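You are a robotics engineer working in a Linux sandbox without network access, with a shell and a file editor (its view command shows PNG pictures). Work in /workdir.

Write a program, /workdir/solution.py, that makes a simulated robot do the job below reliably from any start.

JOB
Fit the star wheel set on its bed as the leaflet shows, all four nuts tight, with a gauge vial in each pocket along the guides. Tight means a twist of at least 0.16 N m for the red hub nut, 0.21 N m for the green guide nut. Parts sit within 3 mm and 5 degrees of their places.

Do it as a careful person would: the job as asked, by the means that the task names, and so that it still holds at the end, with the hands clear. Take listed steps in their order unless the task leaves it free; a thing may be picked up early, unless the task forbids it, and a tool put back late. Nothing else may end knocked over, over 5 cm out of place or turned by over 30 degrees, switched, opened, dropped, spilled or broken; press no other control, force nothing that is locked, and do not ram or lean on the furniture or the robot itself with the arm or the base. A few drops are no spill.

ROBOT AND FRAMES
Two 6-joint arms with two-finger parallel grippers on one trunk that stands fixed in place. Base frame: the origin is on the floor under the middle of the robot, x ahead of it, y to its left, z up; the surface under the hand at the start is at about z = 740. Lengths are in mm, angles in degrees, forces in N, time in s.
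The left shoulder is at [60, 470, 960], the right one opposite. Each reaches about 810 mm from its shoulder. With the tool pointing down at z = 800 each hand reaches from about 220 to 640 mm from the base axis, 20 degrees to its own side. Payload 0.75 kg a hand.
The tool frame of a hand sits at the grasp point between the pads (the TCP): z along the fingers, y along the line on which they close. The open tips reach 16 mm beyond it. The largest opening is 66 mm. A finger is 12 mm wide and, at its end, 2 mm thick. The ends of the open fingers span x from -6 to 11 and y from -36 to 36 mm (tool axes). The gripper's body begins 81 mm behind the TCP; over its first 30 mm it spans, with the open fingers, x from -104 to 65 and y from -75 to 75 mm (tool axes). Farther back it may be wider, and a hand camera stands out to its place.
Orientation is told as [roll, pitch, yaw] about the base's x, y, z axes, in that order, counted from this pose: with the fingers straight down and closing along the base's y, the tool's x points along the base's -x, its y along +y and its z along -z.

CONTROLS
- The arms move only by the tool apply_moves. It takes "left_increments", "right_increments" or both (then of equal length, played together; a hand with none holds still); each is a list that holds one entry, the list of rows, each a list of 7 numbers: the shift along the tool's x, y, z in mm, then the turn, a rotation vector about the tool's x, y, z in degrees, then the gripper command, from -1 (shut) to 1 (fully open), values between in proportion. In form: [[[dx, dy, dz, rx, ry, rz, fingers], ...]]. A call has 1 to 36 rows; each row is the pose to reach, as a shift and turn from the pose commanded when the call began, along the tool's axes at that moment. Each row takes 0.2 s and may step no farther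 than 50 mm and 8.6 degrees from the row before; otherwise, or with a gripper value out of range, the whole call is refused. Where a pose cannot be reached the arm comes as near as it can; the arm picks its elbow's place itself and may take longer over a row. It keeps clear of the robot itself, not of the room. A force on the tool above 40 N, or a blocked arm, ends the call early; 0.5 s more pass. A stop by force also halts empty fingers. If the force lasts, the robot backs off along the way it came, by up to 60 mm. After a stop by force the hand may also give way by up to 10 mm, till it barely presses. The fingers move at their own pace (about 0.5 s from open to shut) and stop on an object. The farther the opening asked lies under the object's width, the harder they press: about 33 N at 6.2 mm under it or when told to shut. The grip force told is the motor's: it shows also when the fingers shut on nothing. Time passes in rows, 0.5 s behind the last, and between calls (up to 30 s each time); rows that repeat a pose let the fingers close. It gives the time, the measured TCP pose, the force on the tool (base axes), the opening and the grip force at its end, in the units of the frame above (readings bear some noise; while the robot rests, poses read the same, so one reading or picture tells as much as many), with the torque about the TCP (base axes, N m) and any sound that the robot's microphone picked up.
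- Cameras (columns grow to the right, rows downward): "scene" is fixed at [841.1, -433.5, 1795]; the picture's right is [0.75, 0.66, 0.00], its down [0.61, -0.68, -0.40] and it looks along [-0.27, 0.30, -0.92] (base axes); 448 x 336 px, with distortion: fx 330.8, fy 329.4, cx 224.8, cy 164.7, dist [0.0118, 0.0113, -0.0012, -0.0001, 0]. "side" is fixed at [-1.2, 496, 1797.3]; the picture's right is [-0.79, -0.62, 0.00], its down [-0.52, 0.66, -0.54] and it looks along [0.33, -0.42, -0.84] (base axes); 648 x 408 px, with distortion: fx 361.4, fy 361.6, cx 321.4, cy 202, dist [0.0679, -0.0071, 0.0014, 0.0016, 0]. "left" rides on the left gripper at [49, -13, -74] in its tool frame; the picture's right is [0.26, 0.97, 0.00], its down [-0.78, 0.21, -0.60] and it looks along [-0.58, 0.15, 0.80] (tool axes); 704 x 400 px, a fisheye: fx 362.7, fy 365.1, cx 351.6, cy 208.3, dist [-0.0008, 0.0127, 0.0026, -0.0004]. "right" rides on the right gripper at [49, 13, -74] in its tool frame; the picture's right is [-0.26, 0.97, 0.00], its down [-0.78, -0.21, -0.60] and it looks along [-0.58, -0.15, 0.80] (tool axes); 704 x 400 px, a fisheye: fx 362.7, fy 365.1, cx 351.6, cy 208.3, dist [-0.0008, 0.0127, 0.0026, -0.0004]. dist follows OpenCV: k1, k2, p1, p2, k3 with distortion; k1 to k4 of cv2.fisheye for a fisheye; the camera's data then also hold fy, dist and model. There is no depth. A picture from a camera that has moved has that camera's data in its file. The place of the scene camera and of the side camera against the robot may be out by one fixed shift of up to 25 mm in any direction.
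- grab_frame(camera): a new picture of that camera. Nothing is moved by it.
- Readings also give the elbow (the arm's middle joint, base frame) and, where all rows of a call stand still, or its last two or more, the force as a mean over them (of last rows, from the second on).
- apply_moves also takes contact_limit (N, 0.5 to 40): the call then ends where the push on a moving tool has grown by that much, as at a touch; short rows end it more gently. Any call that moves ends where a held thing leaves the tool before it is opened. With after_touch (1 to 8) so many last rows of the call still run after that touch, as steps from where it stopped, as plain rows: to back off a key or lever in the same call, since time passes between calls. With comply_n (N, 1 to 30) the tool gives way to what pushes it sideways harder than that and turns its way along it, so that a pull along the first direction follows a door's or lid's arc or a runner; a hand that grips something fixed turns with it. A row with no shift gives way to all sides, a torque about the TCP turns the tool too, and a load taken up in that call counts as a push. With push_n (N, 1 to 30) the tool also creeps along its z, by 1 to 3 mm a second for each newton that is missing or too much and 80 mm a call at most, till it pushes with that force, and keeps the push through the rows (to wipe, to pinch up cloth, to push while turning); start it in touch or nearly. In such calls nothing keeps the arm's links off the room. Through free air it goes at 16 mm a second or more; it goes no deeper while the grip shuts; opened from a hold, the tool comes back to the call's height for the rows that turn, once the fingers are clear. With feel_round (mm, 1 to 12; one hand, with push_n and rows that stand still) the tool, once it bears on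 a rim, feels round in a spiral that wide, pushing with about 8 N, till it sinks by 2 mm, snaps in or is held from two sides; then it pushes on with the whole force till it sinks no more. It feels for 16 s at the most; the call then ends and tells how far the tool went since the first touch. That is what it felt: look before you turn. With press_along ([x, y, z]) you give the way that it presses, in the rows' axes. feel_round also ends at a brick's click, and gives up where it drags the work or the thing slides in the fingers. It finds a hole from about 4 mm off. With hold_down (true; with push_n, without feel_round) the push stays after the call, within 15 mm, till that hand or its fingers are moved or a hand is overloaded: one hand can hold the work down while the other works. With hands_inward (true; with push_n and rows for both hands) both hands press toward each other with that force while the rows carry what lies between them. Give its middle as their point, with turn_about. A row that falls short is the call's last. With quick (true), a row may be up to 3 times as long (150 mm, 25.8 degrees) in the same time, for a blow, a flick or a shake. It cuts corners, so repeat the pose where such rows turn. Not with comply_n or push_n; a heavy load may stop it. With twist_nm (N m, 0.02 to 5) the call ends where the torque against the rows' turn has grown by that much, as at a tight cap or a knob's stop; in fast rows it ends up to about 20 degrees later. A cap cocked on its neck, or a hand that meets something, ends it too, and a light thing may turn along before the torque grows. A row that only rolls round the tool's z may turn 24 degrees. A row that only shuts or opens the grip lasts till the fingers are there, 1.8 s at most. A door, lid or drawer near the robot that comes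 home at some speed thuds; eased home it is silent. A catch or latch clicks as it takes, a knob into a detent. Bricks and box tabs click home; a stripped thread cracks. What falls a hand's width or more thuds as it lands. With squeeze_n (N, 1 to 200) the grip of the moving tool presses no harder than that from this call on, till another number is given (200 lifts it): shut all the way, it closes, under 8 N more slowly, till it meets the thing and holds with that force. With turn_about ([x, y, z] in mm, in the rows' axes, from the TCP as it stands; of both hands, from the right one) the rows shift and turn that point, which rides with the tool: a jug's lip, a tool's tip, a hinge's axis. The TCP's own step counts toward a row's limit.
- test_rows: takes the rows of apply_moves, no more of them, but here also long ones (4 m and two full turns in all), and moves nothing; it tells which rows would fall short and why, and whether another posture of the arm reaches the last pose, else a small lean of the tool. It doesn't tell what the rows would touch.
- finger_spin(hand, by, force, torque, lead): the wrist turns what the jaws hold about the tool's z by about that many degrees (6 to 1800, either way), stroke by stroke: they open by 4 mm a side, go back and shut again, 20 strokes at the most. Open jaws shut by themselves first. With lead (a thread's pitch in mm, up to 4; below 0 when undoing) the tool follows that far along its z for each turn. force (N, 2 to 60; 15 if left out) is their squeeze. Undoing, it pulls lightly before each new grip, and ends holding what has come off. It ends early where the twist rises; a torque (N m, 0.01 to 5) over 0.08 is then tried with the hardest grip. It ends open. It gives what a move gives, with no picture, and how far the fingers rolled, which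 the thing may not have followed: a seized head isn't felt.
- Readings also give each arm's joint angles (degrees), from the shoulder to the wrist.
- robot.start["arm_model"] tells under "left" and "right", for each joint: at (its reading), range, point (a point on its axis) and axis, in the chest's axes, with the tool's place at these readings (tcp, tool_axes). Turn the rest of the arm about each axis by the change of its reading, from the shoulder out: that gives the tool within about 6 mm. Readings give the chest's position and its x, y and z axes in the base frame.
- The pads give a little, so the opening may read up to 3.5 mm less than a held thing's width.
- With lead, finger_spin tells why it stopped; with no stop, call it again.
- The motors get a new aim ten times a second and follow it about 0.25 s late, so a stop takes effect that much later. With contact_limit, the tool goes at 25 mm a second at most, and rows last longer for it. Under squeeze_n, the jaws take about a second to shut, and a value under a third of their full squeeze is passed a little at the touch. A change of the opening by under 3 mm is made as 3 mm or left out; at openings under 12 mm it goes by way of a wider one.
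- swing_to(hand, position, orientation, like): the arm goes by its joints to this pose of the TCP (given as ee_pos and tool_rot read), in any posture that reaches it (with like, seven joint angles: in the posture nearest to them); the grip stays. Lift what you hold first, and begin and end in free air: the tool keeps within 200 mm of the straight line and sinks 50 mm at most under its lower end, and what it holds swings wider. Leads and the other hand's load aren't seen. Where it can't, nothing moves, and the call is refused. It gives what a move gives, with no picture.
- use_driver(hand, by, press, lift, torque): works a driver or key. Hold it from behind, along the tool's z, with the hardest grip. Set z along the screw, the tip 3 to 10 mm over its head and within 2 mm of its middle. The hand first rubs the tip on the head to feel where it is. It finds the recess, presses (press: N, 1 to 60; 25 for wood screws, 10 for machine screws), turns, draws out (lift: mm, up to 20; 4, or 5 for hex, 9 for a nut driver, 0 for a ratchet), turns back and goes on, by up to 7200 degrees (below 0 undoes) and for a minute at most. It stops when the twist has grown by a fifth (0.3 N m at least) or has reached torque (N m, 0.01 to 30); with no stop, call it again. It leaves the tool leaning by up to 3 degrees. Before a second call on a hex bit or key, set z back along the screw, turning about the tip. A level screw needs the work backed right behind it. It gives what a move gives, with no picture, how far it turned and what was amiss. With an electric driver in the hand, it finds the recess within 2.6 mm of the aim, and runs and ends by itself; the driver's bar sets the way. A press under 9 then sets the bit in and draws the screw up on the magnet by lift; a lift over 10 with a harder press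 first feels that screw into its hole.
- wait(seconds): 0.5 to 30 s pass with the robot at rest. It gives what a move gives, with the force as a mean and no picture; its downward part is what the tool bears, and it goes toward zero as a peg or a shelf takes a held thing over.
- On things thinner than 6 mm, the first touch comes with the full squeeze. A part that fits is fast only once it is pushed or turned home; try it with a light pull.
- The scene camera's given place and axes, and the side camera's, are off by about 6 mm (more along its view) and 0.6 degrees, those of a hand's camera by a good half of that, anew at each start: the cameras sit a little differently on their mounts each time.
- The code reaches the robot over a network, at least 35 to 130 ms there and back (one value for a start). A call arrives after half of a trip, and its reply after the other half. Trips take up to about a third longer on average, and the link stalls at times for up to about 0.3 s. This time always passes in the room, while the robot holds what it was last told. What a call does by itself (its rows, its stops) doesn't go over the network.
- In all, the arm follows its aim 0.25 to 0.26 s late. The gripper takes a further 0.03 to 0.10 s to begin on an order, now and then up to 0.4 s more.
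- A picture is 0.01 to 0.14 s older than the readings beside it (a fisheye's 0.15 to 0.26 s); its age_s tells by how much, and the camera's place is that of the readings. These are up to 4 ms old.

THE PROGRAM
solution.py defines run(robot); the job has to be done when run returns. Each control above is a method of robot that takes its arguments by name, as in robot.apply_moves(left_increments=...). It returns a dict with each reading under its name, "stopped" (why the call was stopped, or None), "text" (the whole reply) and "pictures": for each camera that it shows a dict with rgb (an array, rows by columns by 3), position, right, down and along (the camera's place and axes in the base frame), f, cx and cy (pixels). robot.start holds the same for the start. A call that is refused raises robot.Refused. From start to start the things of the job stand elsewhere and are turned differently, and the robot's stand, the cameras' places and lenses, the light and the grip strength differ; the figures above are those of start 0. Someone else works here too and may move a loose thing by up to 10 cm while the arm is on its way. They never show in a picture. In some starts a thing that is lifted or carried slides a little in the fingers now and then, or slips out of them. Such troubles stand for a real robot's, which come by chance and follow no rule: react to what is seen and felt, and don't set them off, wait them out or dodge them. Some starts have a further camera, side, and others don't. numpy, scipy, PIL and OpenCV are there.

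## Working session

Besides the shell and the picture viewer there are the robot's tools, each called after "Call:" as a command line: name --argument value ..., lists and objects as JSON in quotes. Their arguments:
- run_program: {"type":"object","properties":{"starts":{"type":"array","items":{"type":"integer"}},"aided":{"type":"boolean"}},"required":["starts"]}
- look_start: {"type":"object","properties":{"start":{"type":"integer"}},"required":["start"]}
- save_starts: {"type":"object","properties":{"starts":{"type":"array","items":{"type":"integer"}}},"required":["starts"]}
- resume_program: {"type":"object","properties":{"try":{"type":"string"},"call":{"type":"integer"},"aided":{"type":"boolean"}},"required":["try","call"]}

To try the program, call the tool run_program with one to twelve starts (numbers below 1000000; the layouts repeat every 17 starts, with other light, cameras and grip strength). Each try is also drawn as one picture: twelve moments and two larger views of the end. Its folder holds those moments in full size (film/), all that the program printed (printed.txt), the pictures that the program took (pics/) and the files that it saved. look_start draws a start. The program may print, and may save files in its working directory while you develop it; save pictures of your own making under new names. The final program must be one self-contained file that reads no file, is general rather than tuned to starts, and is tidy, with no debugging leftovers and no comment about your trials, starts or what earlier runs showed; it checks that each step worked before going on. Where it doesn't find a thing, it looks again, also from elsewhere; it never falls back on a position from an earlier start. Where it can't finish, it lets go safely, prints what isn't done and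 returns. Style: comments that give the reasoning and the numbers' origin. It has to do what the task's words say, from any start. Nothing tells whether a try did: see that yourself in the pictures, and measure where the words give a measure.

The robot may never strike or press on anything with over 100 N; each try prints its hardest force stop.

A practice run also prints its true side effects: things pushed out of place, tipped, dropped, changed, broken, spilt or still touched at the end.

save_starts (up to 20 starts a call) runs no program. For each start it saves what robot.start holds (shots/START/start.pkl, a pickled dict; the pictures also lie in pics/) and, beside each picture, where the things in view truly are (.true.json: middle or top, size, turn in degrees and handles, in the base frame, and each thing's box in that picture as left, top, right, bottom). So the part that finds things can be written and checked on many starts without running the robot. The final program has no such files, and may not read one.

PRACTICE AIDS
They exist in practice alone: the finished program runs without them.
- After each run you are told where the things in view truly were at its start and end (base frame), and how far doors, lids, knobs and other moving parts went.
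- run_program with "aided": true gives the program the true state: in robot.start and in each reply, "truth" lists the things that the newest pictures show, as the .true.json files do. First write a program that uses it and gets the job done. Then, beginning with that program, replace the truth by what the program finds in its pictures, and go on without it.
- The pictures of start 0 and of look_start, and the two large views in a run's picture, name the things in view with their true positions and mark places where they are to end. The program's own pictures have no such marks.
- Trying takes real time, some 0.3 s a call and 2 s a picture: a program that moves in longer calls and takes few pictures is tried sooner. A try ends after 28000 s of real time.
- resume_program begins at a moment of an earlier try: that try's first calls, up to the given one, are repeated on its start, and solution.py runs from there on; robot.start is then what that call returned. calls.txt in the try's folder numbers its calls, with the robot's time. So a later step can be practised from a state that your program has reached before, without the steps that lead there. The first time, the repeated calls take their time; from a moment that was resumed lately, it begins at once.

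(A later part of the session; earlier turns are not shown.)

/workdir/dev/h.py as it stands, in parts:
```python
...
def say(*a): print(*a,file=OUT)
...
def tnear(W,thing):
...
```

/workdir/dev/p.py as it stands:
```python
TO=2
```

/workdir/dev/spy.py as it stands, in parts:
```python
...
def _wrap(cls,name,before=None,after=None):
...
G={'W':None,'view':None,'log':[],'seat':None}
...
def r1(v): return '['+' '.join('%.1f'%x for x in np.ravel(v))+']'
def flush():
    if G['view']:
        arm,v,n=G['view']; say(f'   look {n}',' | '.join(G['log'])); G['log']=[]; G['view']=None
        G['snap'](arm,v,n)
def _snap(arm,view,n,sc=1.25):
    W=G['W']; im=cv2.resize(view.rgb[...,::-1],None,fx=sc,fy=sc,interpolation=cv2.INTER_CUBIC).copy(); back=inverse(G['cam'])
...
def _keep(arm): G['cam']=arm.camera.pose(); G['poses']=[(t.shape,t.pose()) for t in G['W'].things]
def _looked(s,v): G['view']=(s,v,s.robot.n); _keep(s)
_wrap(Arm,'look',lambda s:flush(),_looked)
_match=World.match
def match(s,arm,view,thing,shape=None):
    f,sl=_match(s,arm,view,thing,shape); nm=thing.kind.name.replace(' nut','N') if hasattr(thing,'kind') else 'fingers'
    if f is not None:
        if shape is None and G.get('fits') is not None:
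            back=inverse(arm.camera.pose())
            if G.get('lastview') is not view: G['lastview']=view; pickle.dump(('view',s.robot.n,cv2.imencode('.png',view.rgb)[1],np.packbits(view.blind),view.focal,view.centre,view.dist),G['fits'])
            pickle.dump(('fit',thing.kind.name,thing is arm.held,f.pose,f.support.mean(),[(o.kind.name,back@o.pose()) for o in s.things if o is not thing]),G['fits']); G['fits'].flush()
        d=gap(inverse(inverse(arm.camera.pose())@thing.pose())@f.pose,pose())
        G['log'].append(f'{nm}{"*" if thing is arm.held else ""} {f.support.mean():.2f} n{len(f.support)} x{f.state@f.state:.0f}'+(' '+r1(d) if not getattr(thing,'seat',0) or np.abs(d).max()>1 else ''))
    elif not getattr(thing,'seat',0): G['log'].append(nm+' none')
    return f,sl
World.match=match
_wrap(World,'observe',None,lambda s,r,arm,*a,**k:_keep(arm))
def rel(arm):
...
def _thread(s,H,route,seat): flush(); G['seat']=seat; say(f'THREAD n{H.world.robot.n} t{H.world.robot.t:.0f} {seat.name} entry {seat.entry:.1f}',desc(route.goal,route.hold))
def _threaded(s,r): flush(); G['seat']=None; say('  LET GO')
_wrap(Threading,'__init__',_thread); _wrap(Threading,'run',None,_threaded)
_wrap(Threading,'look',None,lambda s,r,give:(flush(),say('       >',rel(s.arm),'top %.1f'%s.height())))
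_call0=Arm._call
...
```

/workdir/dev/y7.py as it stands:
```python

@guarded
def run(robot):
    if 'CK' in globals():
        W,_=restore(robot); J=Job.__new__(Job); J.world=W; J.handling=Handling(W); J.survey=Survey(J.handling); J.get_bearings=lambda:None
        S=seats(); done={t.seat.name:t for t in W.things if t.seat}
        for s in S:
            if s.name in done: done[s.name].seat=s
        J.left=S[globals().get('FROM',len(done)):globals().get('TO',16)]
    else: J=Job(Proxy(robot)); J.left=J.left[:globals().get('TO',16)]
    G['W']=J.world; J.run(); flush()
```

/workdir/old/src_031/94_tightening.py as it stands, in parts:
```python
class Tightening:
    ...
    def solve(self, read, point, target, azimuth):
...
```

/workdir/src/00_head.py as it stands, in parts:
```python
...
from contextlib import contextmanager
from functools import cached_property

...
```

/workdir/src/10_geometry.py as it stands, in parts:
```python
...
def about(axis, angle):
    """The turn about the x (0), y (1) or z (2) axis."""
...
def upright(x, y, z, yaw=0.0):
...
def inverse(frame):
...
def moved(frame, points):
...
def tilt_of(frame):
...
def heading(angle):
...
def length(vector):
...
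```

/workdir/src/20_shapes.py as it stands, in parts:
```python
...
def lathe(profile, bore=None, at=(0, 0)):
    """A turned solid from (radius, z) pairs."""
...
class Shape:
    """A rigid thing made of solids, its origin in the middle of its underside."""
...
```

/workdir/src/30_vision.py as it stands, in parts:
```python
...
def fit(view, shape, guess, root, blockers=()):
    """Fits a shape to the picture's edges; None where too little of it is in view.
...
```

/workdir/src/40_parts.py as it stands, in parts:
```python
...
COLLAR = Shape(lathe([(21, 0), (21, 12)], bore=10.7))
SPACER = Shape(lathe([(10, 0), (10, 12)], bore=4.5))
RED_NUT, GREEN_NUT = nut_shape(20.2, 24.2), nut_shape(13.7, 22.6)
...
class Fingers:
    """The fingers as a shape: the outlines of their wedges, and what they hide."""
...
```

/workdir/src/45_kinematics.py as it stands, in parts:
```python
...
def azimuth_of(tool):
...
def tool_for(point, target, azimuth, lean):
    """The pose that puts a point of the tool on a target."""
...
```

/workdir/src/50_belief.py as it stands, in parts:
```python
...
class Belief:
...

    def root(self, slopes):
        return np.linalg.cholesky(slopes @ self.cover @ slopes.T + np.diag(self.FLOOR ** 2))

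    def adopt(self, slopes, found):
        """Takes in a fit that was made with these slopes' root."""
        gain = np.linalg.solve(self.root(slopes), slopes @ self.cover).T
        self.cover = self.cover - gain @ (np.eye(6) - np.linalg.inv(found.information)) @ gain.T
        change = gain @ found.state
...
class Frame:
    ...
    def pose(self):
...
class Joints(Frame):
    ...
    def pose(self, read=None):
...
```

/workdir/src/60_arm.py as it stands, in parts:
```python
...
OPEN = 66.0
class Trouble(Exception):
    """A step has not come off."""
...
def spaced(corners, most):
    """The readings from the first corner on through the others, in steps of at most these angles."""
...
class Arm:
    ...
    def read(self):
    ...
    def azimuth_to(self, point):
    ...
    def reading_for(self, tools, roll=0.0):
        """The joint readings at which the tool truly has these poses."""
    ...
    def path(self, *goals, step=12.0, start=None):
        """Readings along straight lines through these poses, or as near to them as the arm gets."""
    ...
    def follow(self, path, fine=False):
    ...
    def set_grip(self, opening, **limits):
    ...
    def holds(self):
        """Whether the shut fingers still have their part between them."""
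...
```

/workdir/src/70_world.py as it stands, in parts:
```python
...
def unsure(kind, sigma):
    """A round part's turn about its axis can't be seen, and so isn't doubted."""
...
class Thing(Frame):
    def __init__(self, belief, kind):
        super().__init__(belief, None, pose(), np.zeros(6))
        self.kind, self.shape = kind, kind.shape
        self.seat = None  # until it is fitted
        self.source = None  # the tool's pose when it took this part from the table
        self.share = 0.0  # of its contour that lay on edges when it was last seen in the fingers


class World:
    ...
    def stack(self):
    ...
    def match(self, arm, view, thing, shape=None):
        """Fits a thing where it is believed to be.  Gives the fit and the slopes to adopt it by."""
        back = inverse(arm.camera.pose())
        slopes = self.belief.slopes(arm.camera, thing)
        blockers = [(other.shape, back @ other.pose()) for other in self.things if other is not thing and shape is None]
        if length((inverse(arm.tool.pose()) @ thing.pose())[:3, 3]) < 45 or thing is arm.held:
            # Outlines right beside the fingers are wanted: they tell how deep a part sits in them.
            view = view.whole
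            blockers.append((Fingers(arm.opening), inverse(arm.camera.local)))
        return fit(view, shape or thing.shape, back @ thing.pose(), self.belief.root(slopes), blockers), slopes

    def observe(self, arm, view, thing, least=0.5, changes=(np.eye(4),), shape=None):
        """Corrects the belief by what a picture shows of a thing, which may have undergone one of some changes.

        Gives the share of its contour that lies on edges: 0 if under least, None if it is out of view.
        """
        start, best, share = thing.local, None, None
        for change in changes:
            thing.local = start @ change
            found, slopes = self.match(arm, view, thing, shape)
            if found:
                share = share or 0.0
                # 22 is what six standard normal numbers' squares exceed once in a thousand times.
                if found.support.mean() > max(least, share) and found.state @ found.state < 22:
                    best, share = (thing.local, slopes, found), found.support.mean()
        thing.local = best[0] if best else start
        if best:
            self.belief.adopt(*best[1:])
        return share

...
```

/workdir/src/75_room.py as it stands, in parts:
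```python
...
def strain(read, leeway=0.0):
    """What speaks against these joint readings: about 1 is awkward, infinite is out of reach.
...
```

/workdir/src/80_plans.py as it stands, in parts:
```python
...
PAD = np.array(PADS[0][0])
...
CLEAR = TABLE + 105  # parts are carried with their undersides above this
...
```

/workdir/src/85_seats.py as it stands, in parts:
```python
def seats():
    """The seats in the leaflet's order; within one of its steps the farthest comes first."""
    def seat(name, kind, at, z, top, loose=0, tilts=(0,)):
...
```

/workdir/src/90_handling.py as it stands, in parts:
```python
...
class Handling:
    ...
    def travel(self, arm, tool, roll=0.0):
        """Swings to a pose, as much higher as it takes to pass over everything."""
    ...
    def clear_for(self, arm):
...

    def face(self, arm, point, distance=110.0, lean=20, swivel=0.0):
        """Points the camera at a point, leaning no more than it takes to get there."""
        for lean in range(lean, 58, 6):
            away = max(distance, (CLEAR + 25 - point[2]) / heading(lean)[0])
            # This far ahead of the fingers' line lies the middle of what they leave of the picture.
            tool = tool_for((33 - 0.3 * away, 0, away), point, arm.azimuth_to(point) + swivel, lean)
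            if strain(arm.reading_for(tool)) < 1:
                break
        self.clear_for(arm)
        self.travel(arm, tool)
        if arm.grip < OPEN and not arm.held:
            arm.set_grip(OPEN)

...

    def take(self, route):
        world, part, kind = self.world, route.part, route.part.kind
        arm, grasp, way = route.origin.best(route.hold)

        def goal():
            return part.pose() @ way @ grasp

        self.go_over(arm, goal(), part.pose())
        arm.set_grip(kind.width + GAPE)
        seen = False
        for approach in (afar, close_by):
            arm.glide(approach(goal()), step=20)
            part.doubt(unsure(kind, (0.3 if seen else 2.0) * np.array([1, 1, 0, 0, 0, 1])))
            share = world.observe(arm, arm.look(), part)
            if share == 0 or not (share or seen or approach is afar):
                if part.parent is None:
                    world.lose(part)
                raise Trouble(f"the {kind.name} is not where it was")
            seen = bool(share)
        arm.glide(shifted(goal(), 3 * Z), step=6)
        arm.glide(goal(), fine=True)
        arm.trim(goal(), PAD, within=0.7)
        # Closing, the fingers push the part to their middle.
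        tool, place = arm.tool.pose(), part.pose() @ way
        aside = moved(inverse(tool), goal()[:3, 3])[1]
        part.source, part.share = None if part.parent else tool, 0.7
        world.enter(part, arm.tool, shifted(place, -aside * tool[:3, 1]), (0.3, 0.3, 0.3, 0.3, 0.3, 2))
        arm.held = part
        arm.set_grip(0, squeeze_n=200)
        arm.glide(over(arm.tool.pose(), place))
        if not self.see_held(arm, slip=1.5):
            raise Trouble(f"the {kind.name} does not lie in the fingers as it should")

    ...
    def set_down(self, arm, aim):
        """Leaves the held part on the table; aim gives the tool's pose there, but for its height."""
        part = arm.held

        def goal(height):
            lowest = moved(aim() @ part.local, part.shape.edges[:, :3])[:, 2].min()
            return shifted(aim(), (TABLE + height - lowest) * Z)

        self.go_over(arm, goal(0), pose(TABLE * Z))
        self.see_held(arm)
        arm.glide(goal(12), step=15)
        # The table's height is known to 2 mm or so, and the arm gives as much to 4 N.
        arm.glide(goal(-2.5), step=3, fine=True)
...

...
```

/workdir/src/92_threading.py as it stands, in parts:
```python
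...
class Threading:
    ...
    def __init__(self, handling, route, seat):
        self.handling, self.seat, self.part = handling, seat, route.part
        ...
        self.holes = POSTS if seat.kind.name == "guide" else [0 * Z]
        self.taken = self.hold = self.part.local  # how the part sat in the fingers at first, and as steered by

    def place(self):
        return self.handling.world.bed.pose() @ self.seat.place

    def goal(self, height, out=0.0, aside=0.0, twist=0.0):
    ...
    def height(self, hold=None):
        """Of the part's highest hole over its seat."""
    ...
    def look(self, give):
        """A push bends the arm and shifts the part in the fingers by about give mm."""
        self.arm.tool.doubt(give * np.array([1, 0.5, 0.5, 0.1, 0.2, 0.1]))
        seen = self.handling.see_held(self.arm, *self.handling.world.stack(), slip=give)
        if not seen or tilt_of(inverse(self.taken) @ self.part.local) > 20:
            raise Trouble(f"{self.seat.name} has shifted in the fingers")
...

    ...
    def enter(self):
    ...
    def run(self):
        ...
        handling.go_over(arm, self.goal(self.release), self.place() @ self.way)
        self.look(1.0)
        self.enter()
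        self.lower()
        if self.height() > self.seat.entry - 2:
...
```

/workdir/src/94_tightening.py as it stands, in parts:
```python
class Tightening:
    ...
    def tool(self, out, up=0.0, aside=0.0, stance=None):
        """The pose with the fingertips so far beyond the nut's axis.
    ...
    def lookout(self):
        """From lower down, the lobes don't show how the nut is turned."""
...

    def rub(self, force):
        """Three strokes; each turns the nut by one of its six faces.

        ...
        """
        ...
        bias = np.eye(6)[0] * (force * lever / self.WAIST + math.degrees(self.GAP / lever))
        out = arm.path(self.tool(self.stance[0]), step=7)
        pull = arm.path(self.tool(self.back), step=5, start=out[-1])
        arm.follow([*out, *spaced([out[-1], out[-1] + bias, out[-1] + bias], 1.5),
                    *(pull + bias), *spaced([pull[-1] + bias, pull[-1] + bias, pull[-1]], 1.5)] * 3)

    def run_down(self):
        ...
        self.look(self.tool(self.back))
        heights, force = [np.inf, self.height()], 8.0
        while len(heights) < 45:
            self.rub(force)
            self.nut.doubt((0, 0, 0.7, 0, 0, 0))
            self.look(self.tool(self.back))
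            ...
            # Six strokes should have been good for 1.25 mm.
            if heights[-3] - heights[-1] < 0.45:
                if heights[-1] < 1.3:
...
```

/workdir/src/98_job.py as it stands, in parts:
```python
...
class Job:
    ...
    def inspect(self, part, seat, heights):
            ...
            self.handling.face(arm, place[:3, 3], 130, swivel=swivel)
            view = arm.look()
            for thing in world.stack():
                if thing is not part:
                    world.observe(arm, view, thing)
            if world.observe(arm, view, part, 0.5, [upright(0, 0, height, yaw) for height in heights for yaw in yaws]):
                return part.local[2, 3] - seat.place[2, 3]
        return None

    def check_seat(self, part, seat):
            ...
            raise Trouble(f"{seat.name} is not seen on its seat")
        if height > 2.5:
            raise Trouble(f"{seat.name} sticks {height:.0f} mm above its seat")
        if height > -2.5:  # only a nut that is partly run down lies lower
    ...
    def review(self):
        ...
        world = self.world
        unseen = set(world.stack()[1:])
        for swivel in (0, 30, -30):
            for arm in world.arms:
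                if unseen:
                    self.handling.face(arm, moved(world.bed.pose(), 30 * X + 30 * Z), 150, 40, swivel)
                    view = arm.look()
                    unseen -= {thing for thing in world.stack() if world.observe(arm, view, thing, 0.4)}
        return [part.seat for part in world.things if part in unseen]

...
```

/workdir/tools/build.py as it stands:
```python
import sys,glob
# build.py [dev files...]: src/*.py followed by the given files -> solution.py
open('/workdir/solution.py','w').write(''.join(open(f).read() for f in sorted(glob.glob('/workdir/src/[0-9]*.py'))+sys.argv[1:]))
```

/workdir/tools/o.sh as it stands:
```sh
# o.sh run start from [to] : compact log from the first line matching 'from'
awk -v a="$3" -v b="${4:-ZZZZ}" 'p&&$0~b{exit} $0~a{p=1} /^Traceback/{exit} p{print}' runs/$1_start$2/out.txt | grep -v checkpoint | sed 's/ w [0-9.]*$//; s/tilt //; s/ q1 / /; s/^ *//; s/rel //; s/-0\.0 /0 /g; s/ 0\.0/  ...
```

```bash
cd /workdir; mkdir -p old/src_039; cp src/* old/src_039/; python - <<'E'
import re
def sub(f,a,b):
    s=open(f).read(); assert s.count(a)==1,(f,a,s.count(a)); open(f,'w').write(s.replace(a,b))
f='src/50_belief.py'
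sub(f,'''    def root(self, slopes):
        return np.linalg.cholesky(slopes @ self.cover @ slopes.T + np.diag(self.FLOOR ** 2))

    def adopt(self, slopes, found):
        """Takes in a fit that was made with these slopes' root."""
        gain = np.linalg.solve(self.root(slopes), slopes @ self.cover).T
''','''    def root(self, slopes, depth):
        """The root of a sighting's covariance; the sighting itself may be off by the shift depth."""
        return np.linalg.cholesky(slopes @ self.cover @ slopes.T + np.diag(self.FLOOR ** 2) + np.pad(np.outer(depth, depth), (0, 3)))

    def adopt(self, found, slopes, root):
        gain = np.linalg.solve(root, slopes @ self.cover).T
''')
f='src/70_world.py'
sub(f,'''        """Fits a thing where it is believed to be.  Gives the fit and the slopes to adopt it by."""
        back = inverse(arm.camera.pose())
        slopes = self.belief.slopes(arm.camera, thing)
        blockers = [(other.shape, back @ other.pose()) for other in self.things if other is not thing and shape is None]
        if length((inverse(arm.tool.pose()) @ thing.pose())[:3, 3]) < 45 or thing is arm.held:
            # Outlines right beside the fingers are wanted: they tell how deep a part sits in them.
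            view = view.whole
            blockers.append((Fingers(arm.opening), inverse(arm.camera.local)))
        return fit(view, shape or thing.shape, back @ thing.pose(), self.belief.root(slopes), blockers), slopes
''','''        """Fits a thing where it is believed to be.  Gives the fit, and the slopes and root to adopt it by."""
        back = inverse(arm.camera.pose())
        blockers = [(other.shape, back @ other.pose()) for other in self.things if other is not thing and shape is None]
        for hand in self.arms:
            if length((hand.tool.pose() - thing.pose())[:3, 3]) < (45 if hand is arm else 150) or thing is hand.held:
                # Outlines right beside the fingers are wanted: they tell how deep a part sits in them.
                view = view.whole if hand is arm else view
                blockers.append((Fingers(hand.opening), back @ hand.tool.pose()))
        # Blur and glare move an outline by some 0.4 pixels, so a small thing's size tells its distance badly.
        sight = inverse(back @ thing.pose())[:3, 3]
        depth = 0 * Z if shape else sight * 0.4 * length(sight) / (view.focal[0] * thing.kind.radius)
        slopes = self.belief.slopes(arm.camera, thing)
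        root = self.belief.root(slopes, depth)
        return fit(view, shape or thing.shape, back @ thing.pose(), root, blockers), slopes, root
''')
sub(f,"            found, slopes = self.match(arm, view, thing, shape)","            found, *terms = self.match(arm, view, thing, shape)")
sub(f,"best, share = (thing.local, slopes, found), found.support.mean()","best, share = (thing.local, found, *terms), found.support.mean()")
sub(f,'''        self.share = 0.0  # of its contour that lay on edges when it was last seen in the fingers
''','''        self.shares = {}  # of its contour that lay on edges when each arm last saw it held
''')
f='src/90_handling.py'
s=open(f).read()
a=s.index('    def face('); b=s.index('    def take(')
s=s[:a]+'''    def lookout(self, arm, point, distance, lean=20, swivel=0.0):
        """The pose that points the camera at a point, leaning no more than it takes to get there."""
        tools, prices = [], []
        for more, beyond in product(range(0, 58 - lean, 6), (0, 30, 60, 100, -30, -60, -100)):
            away = max(distance, (CLEAR + 25 - point[2]) / heading(lean + more)[0])
            azimuth = arm.azimuth_to(point)
            # This far ahead of the fingers' line lies the middle of what they leave of the picture.
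            tools.append(tool_for((33 - 0.3 * away, 0, away), point + beyond * heading(azimuth), azimuth + swivel, lean + more))
            prices.append(0.002 * more + 0.1 * abs(beyond))
        return tools[np.argmin(np.maximum(strain(arm.reading_for(np.array(tools))), 1) + prices)]

    def face(self, arm, point, distance, lean=20, swivel=0.0):
        self.clear_for(arm)
        self.travel(arm, self.lookout(arm, point, distance, lean, swivel))
        if arm.grip < OPEN and not arm.held:
            arm.set_grip(OPEN)

    def see_held(self, arm, slip, things=(), witnesses=()):
        """Looks at some things and at the held part, which may have slid by about slip mm.

        Tells whether that part is seen; None if it is hidden.
        """
        world, part = self.world, arm.held
        views = [(each, each.look()) for each in (*witnesses, arm)]
        if not arm.holds():
            raise Trouble(f"the {part.kind.name} is not in the fingers")
        for (each, view), thing in product(views, things):
            world.observe(each, view, thing)
        # The pads leave it free to slide between them and to tip about the closing line.
        grasp, play = inverse(part.local), unsure(part.kind, (1, 0.1, 1, 0.3, 2, 0.5))
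        pivot = upright(*moved(grasp, PAD), azimuth_of(grasp))
        part.doubt(slip * play, pivot=pivot)
        seen = None
        for each, view in views:
            share = world.observe(each, view, part, max(0.5, 0.85 * part.shares.get(each.side, 0.7)))
            if share == 0 and not seen:
                part.doubt(3 * play, pivot=pivot)
                tips = [pivot @ pose(axes=about(1, tip)) @ inverse(pivot) for tip in (0, 7, -7, 15, -15, 25, -25)]
                share = world.observe(each, view, part, 0.5, tips)
            if share:
                part.shares[each.side] = share
            if share is not None:
                seen = seen or share > 0
        return seen

'''+s[b:]
open(f,'w').write(s)
sub(f,'''            part.doubt(unsure(kind, (0.3 if seen else 2.0) * np.array([1, 1, 0, 0, 0, 1])))
            share = world.observe(arm, arm.look(), part)
''','''            view = arm.look()
            for doubt in (0.3, 3.0):
                part.doubt(unsure(kind, doubt * np.array([1, 1, 0, 0, 0, 1])))
                share = world.observe(arm, view, part)
                if share != 0:
                    break
''')
sub(f,"part.source, part.share = None if part.parent else tool, 0.7","part.source, part.shares = None if part.parent else tool, {}")
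sub(f,"self.see_held(arm, slip=1.5)","self.see_held(arm, 1.5)")
sub(f,"        self.see_held(arm)\n","        self.see_held(arm, 1.0)\n")
f='src/92_threading.py'
sub(f,'''        seen = self.handling.see_held(self.arm, *self.handling.world.stack(), slip=give)
        if not seen or tilt''','''        seen = self.handling.see_held(self.arm, give, self.handling.world.stack(), self.witnesses)
        if seen is False or tilt''')
sub(f,'''as steered by
''','''as steered by
        # Leaning far, a hand's camera sees a small part edge on, and can't tell how far out it is.
        edge_on = self.part.kind.radius < 20 and tilt_of(self.goal(0)) < 135
        self.witnesses = [arm for arm in handling.world.arms if edge_on and arm is not self.arm and not arm.held]
''')
sub(f,'''        self.look(1.0)
        self.enter()
''','''        for witness in self.witnesses:
            handling.travel(witness, handling.lookout(witness, moved(self.place(), self.seat.entry * Z), 140))
            witness.set_grip(OPEN)
        self.look(1.0)
        self.enter()
''')
f='src/94_tightening.py'
sub(f,'''    def rub(self, force):''','''    def rub(self, force, dip=0.0):''')
sub(f,'''        out = arm.path(self.tool(self.stance[0]), step=7)
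        pull = arm.path(self.tool(self.back), step=5, start=out[-1])
        arm.follow([*out, *spaced([out[-1], out[-1] + bias, out[-1] + bias], 1.5),
''','''        out = arm.path(self.tool(self.stance[0], dip / 2), step=7)
        pull = arm.path(self.tool(self.back, -dip / 2), step=5, start=out[-1])
        arm.follow([*out, *spaced([out[-1], out[-1] + bias, out[-1] + bias], 0.3 if dip else 1.5),
''')
sub(f,'''        heights, force = [np.inf, self.height()], 8.0
        while len(heights) < 45:
            self.rub(force)
''','''        heights, force = [np.inf, np.inf, self.height()], 3.0
        while len(heights) < 45:
            # Until its thread has caught, a nut is easily flicked off: it is stroked softly and downward.
            self.rub(force, dip=3.0 * (force < 8))
''')
sub(f,'''            if heights[-3] - heights[-1] < 0.45:''','''            if force < 8:
                force = min(force + 1.7, 8)
            elif heights[-3] - heights[-1] < 0.45:''')
f='src/98_job.py'
sub(f,"        if height > 2.5:\n",'        if height > (4.5 if "nut" in part.kind.name else 2.5):\n')
sub(f,'''        unseen = set(world.stack()[1:])
        for swivel in (0, 30, -30):
            for arm in world.arms:
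                if unseen:
                    self.handling.face(arm, moved(world.bed.pose(), 30 * X + 30 * Z), 150, 40, swivel)
                    view = arm.look()
                    unseen -= {thing for thing in world.stack() if world.observe(arm, view, thing, 0.4)}
''','''        # The other parts are shut in by now, and largely hidden.
        unseen = {part for part in world.stack() if part.kind.name in ("vial", "red nut", "green nut")}
        for swivel in (0, 30, -30):
            for arm in world.arms:
                if unseen:
                    self.handling.face(arm, moved(world.bed.pose(), 30 * X + 30 * Z), 150, 30, swivel)
                    view = arm.look()
                    unseen -= {thing for thing in world.stack() if world.observe(arm, view, thing, 0.4)}
''')
sub('dev/spy.py',"f,sl=_match(s,arm,view,thing,shape)","f,*sl=_match(s,arm,view,thing,shape)")
sub('dev/spy.py',"    return f,sl\n","    return (f,*sl)\n")
sub('dev/spy.py',"""say('       >',rel(s.arm),'top %.1f'%s.height())""","""say('       >',rel(s.arm),'top %.1f'%s.height(),trel(s))""")
s=open('dev/spy.py').read()
s=s.replace("def _threaded(","""def trel(s):
    W=G['W']; t=tnear(W,s.part)
    if not t or s.part.kind.name=='guide': return ''
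    hub=np.array([614.4 if W.bed.pose()[0,3]>590 else 564.4,30.2,752]); d=np.array(t[0])-hub-s.seat.place[:3,3]-s.part.kind.height/2*Z
    return 'TRUE '+r1(about(2,-azimuth_of(s.arm.tool.pose()))@d)+' %s'%t[3]
def _threaded(""",1)
# two views may be pending at once
s=s.replace("""    if G['view']:
        arm,v,n=G['view']; say(f'   look {n}',' | '.join(G['log'])); G['log']=[]; G['view']=None
        G['snap'](arm,v,n)""","""    if G['view']:
        arm,v,n=G['view']; say(f'   look {n}',' | '.join(G['log'])); G['log']=[]; G['view']=None
        G['snap'](arm,v,n)
        if G.get('view2'): a,v,n=G['view2']; G['view2']=None; _keep(a); G['snap'](a,v,n)""")
s=s.replace("_wrap(Arm,'look',lambda s:flush(),_looked)","_wrap(Arm,'look',lambda s:G.update(view2=G['view']) if G['view'] and G['view'][0] is not s and not G['log'] else flush(),_looked)")
s=s.replace('''{"*" if thing is arm.held else ""} {f''','''{"*" if thing is arm.held else "#" if thing.parent not in (None,s.bed) else ""} {f''')
open('dev/spy.py','w').write(s)
s=open('dev/y7.py').read()
s=s.replace("        S=seats()","        for t in W.things+W.missing: t.shares={}\n        S=seats()")
open('dev/y7.py','w').write(s)
E
cat src/00_head.py; sed -i 's/^from functools import cached_property/from functools import cached_property\nfrom itertools import product/' src/00_head.py; echo "TO=4" > dev/p.py; python tools/build.py dev/h.py runs/039_start7/ck_s3_236.txt dev/p.py dev/spy.py dev/y7.py; python -c "import solution"; rm -f out.txt moves.pkl fits.pkl
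```

```text
"""Fits the star wheel set on its bed."""
import math
from collections import namedtuple
from contextlib import contextmanager
from functools import cached_property

import cv2
import numpy as np
from scipy.linalg import eigh
from scipy.ndimage import maximum_filter1d
from scipy.optimize import lsq_linear
from scipy.spatial.transform import Rotation
```

Call:
resume_program --try "039_start7" --call 236 --aided true

```text
start 7: the program ran to its end; ended at 459 s after 95 calls; force stops 0; side effects: none; picture: runs/040_start7/film.png
truly, at the start (base frame, mm): shaft collar middle [338.0, 1.0, 746.0], turned 160.0 degrees; star wheel middle [715.0, -194.0, 751.0], turned -81.0 degrees; curved guide middle [526.0, 341.0, 745.0], turned 99.0 degrees; star wheel middle [649.0, -383.0, 751.0], turned -4.0 degrees; curved guide middle [723.0, 291.0, 745.0], turned -97.0 degrees; post spacer middle [498.0, -422.0, 746.0], turned 154.0 degrees; post spacer middle [615.0, -116.0, 746.0], turned 81.0 degrees; post spacer middle [478.0, -348.0, 746.0], turned 173.0 degrees; gauge vial middle [451.0, 43.0, 771.0], turned 79.0 degrees; gauge vial middle [426.0, -14.0, 771.0], turned 176.0 degrees; gauge vial middle [457.0, 119.0, 771.0], turned -49.0 degrees; gauge vial middle [553.0, -265.0, 771.0], turned -168.0 degrees; red hub nut middle [521.0, -172.0, 753.0], turned -59.0 degrees; green guide nut middle [382.0, 103.0, 753.0], turned 92.0 degrees; green guide nut middle [291.0, 157.0, 753.0], turned 118.0 degrees; green guide nut middle [392.0, 247.0, 753.0], turned 95.0 degrees
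truly, at the end (base frame, mm): shaft collar middle [613.0, 30.0, 758.0], turned 97.0 degrees; star wheel middle [715.0, -194.0, 751.0], turned -81.0 degrees; curved guide middle [526.0, 341.0, 745.0], turned 99.0 degrees; star wheel middle [614.0, 30.0, 775.0], turned 0.0 degrees; curved guide middle [657.0, 30.0, 769.0], turned -90.0 degrees; post spacer middle [702.0, 30.0, 780.0], turned -140.0 degrees; post spacer middle [615.0, -116.0, 746.0], turned 81.0 degrees; post spacer middle [478.0, -348.0, 746.0], turned 173.0 degrees; gauge vial middle [451.0, 43.0, 771.0], turned 79.0 degrees; gauge vial middle [426.0, -14.0, 771.0], turned 176.0 degrees; gauge vial middle [457.0, 119.0, 771.0], turned -49.0 degrees; gauge vial middle [553.0, -265.0, 771.0], turned -168.0 degrees; red hub nut middle [521.0, -172.0, 753.0], turned -59.0 degrees; green guide nut middle [382.0, 103.0, 753.0], turned 92.0 degrees; green guide nut middle [291.0, 157.0, 753.0], turned 118.0 degrees; green guide nut middle [392.0, 247.0, 753.0], turned 95.0 degrees
```

```bash
cd /workdir; sh tools/o.sh 040 7 "^THREAD" | cut -c1-260 | head -40; ls runs/040_start7/s0*.jpg | tail -14 | xargs -n1 basename | tr '\n' ' '
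```

```text
THREAD n286 t405 the middle spacer entry 38.0 l (702,26) L64 a1 h24 t4 c7.4 q[71, 38, 12, 8]
n287 [0.1 0.5 70.5] [-4.1 0.1] lag -0.46 65.7 f [-7.1 6.3 2.4]
look 293 bed 0.70 n288 x3 [1.2 0.6 0.5 0.1 -0.1 0] | wheel 0.88 n31 x0 | guide 0.86 n292 x2 | bed 0.54 n39 x2 [0.1 1.1 -0.9 0.1 0 0] | spacer# 0.64 n60 x2 [-1.1 2.7 -1.5 -0.1 0.7 0] | spacer* 0.76 n99 x3 [2.4 0.3 -0.1 -0.1 -0.4 0]
> [-0.6 0.4 72.3] [-4.1 0.4] top 72.3 TRUE [-1.6 -0.1 71.0] 6
n294 [-2.9 0.5 43.7] [-3.7 0.1] lag -0.59 68.3 f [1.1 -1.6 2.2]
look 298 bed 0.57 n199 x1 [0 0.3 -0.3 0 0 0] | wheel 0.94 n27 x0 | guide 0.83 n238 x1 | bed 0.60 n191 x3 [-0.8 0 0.4 0 0 0.1] | guide 0.94 n135 x0 | spacer# 0.65 n65 x1 [0.3 1.3 -0.6 0 -0.3 0] | spacer* 0.76 n100 x4 [2.1 0.3 -0.5 0.1 0.2 0]
> [-2.5 0.4 42.4] [-4.0 -0.1] top 42.4 TRUE [-3.8 -0.4 42.0] 6
n299 [-1.7 0.1 35.8] [-4.0 -0.3] lag -0.32 69.5 f [-2.9 3.4 2.5]
n300 [-0.8 0.4 33.2] [-4.2 -0.2] lag -0.38 70.1 f [-3.1 5.3 3.1]
look 304 bed 0.62 n170 x0 [0 0.1 0 0 0 0] | wheel 0.95 n26 x0 | guide 0.77 n198 x0 | bed 0.65 n181 x4 [0 0.2 -0.3 -0.1 -0.3 0.1] | guide 0.85 n265 x2 | spacer# 0.73 n64 x0 [0 1.3 -1.1 0 0.3 0] | spacer* 0.66 n99 x5 [2.7 0.4 -0.4 0 0.2 0]
> [-0.6 0.3 32.8] [-3.5 0.1] top 32.8 TRUE [-1.6 -0.1 33.0] 7
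n305 [-0.7 0.7 30.8] [-4.2 0.1] lag -0.40 70.3 f [1.2 -2.6 0.6]
look 309 bed 0.67 n157 x0 [0 0.1 -0.1 0 0 0] | wheel 0.69 n29 x0 | guide 0.74 n184 x0 | bed 0.66 n173 x3 [0.1 0.5 -0.1 0.1 -0.1 0.2] | guide 0.82 n326 x4 | spacer# 0.72 n67 x1 [0.1 0.9 -0.3 0 -0.4 0] | spacer* 0.63 n99 x6 [2.6 0.4 -0.7 0 0.2 0]
> [-0.4 0.4 30.0] [-4.6 0] top 30.0 TRUE [-1.1 -0.9 30.0] 8
n310 [-0.4 0.9 28.1] [-5.1 -0.2] lag -0.58 70.5 f [2.1 2.6 3.2]
look 314 bed 0.65 n155 x0 [0 0.1 -0.1 0 0 0] | wheel 0.59 n31 x0 | guide 0.73 n180 x0 | bed 0.56 n165 x3 [0.3 0 0.2 0 -0.1 0.2] | wheel 0.91 n26 x0 | guide 0.85 n365 x5 | spacer# 0.67 n65 x0 [0.5 0.9 -0.7 0 -0.5 0] | spacer* 0.45 n149 x0 [0.6 0.1 -0.1 0.1 -0.4
> [-0.3 0.4 28.1] [-5.5 0.1] top 28.1 TRUE [-1.1 -0.9 28.0] 13
n315 [-0.7 -0.2 27.9] [-5.8 0.2] lag -0.44 70.3 f [3.7 -4.5 1.1]
n316 [-0.6 -0.1 27.7] [-6.2 0.3] lag -0.47 70.3 f [0.3 -0.8 2.9]
n317 [-1.8 0.5 26.1] [-4.2 0.1] lag -0.68 70.6 f [0.6 -2.1 0.6]
n318 [-2.8 0.6 25.7] [-3.0 -0.2] lag -0.80 70.7 f [7.1 -5.0 -0.9]
look 322 bed 0.61 n160 x0 [0.1 0 0 0 0 0] | wheel 0.59 n30 x0 | guide 0.74 n174 x1 | bed 0.61 n199 x1 [0.1 -0.2 0.1 0 -0.1 0.2] | wheel 0.93 n50 x1 | guide 0.84 n386 x5 | spacer# 0.69 n68 x3 [1.2 -0.1 0.1 0.1 0.2 0] | spacer* 0.67 n100 x9 [3.3 0.4 0.2 0.2 0.3 
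> [-1.1 0.3 26.3] [-2.5 -0.4] top 26.3 TRUE [-1.6 -0.1 26.0] 2
LET GO
look 329 bed 0.59 n422 x1 [-0.2 0 -0.4 -0.1 0 0] | wheel 0.77 n219 x2 | guide 0.82 n483 x2 | spacer 0.76 n92 x3 [3.3 -0.4 -2.1 0 -0.1 0] | spacer 0.77 n90 x8 [3.4 -0.4 -6.1 0 -0.1 0]
INSPECT [-0.4 -0.4 0.5 0 -0.1]
SEATED t456 the middle spacer ([702.0, 30.0, 780.0], [774.0, 786.0], -140.0, 0)
REVIEW []
s0286.jpg s0291.jpg s0293.jpg s0296.jpg s0298.jpg s0302.jpg s0304.jpg s0307.jpg s0309.jpg s0312.jpg s0314.jpg s0320.jpg s0322.jpg s0329.jpg 
```

```bash
cd /workdir; python tools/v.py /tmp/a.png 3 3 runs/040_start7/s0302.jpg@330,200,560,400 runs/040_start7/s0304.jpg@320,220,550,420 runs/039_start37/s0369.jpg@320,190,550,390
```

```text
(no output)
```

View /tmp/a.png

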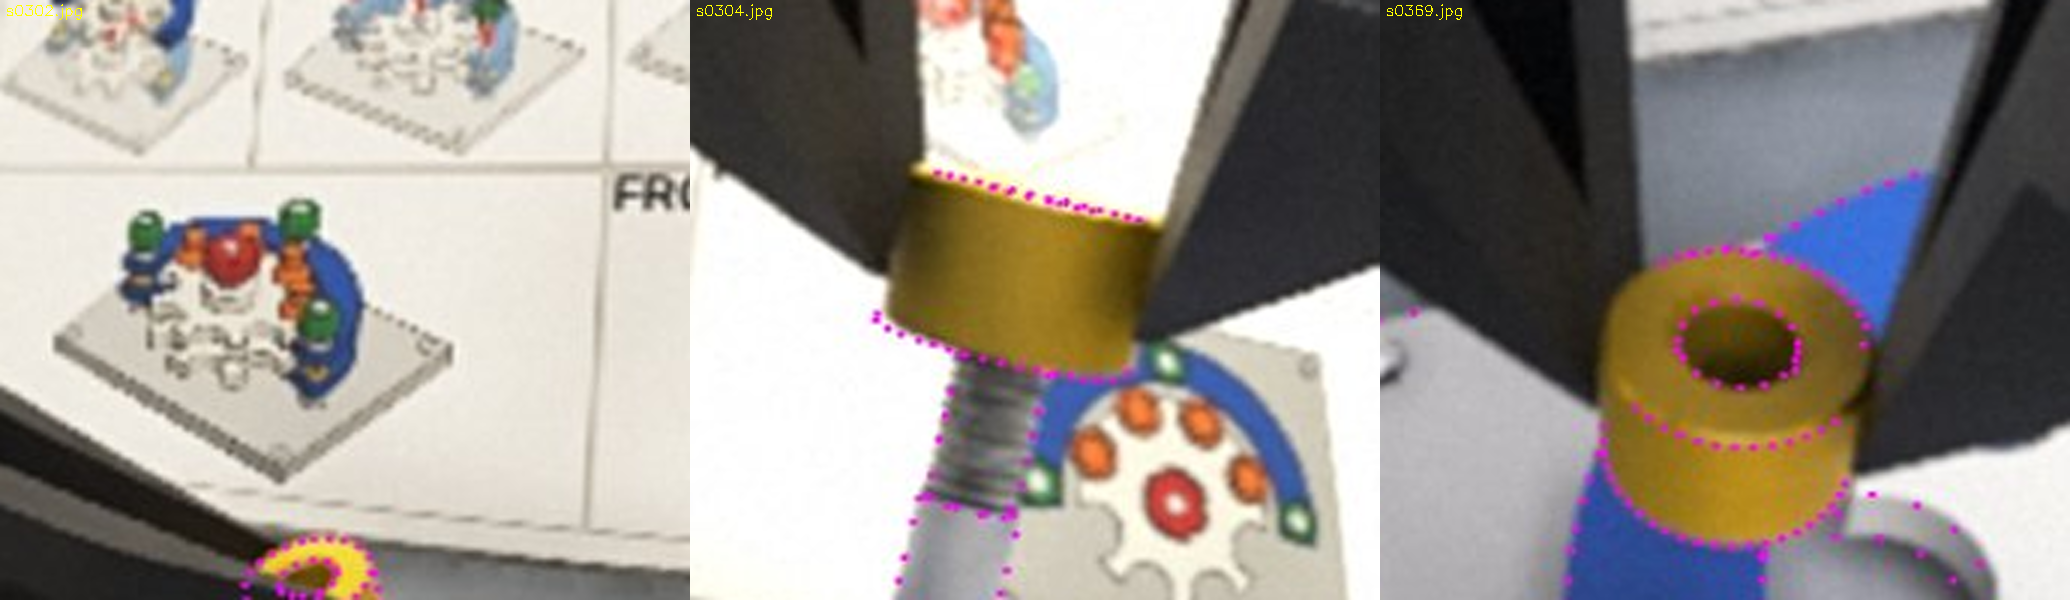

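```bash
cd /workdir; cat > tools/sub.py <<'E'
def sub(f,a,b):
    s=open(f).read(); assert s.count(a)==1,(f,a,s.count(a)); open(f,'w').write(s.replace(a,b))
E
PYTHONPATH=tools python - <<'E'
from sub import sub
sub('src/40_parts.py',"SPACER = Shape(lathe([(10, 0), (10, 12)], bore=4.5))","SPACER = Shape(lathe([(9.5, 0), (10, 1), (10, 11), (9.5, 12)], bore=4.5))")
sub('src/70_world.py',"by some 0.4 pixels","by some 0.6 pixels")
sub('src/70_world.py',"sight * 0.4 *","sight * 0.6 *")
E
python tools/build.py dev/h.py dev/spy.py dev/y7.py; python -c "import solution"; rm -f out.txt moves.pkl fits.pkl
```

```text
(no output)
```

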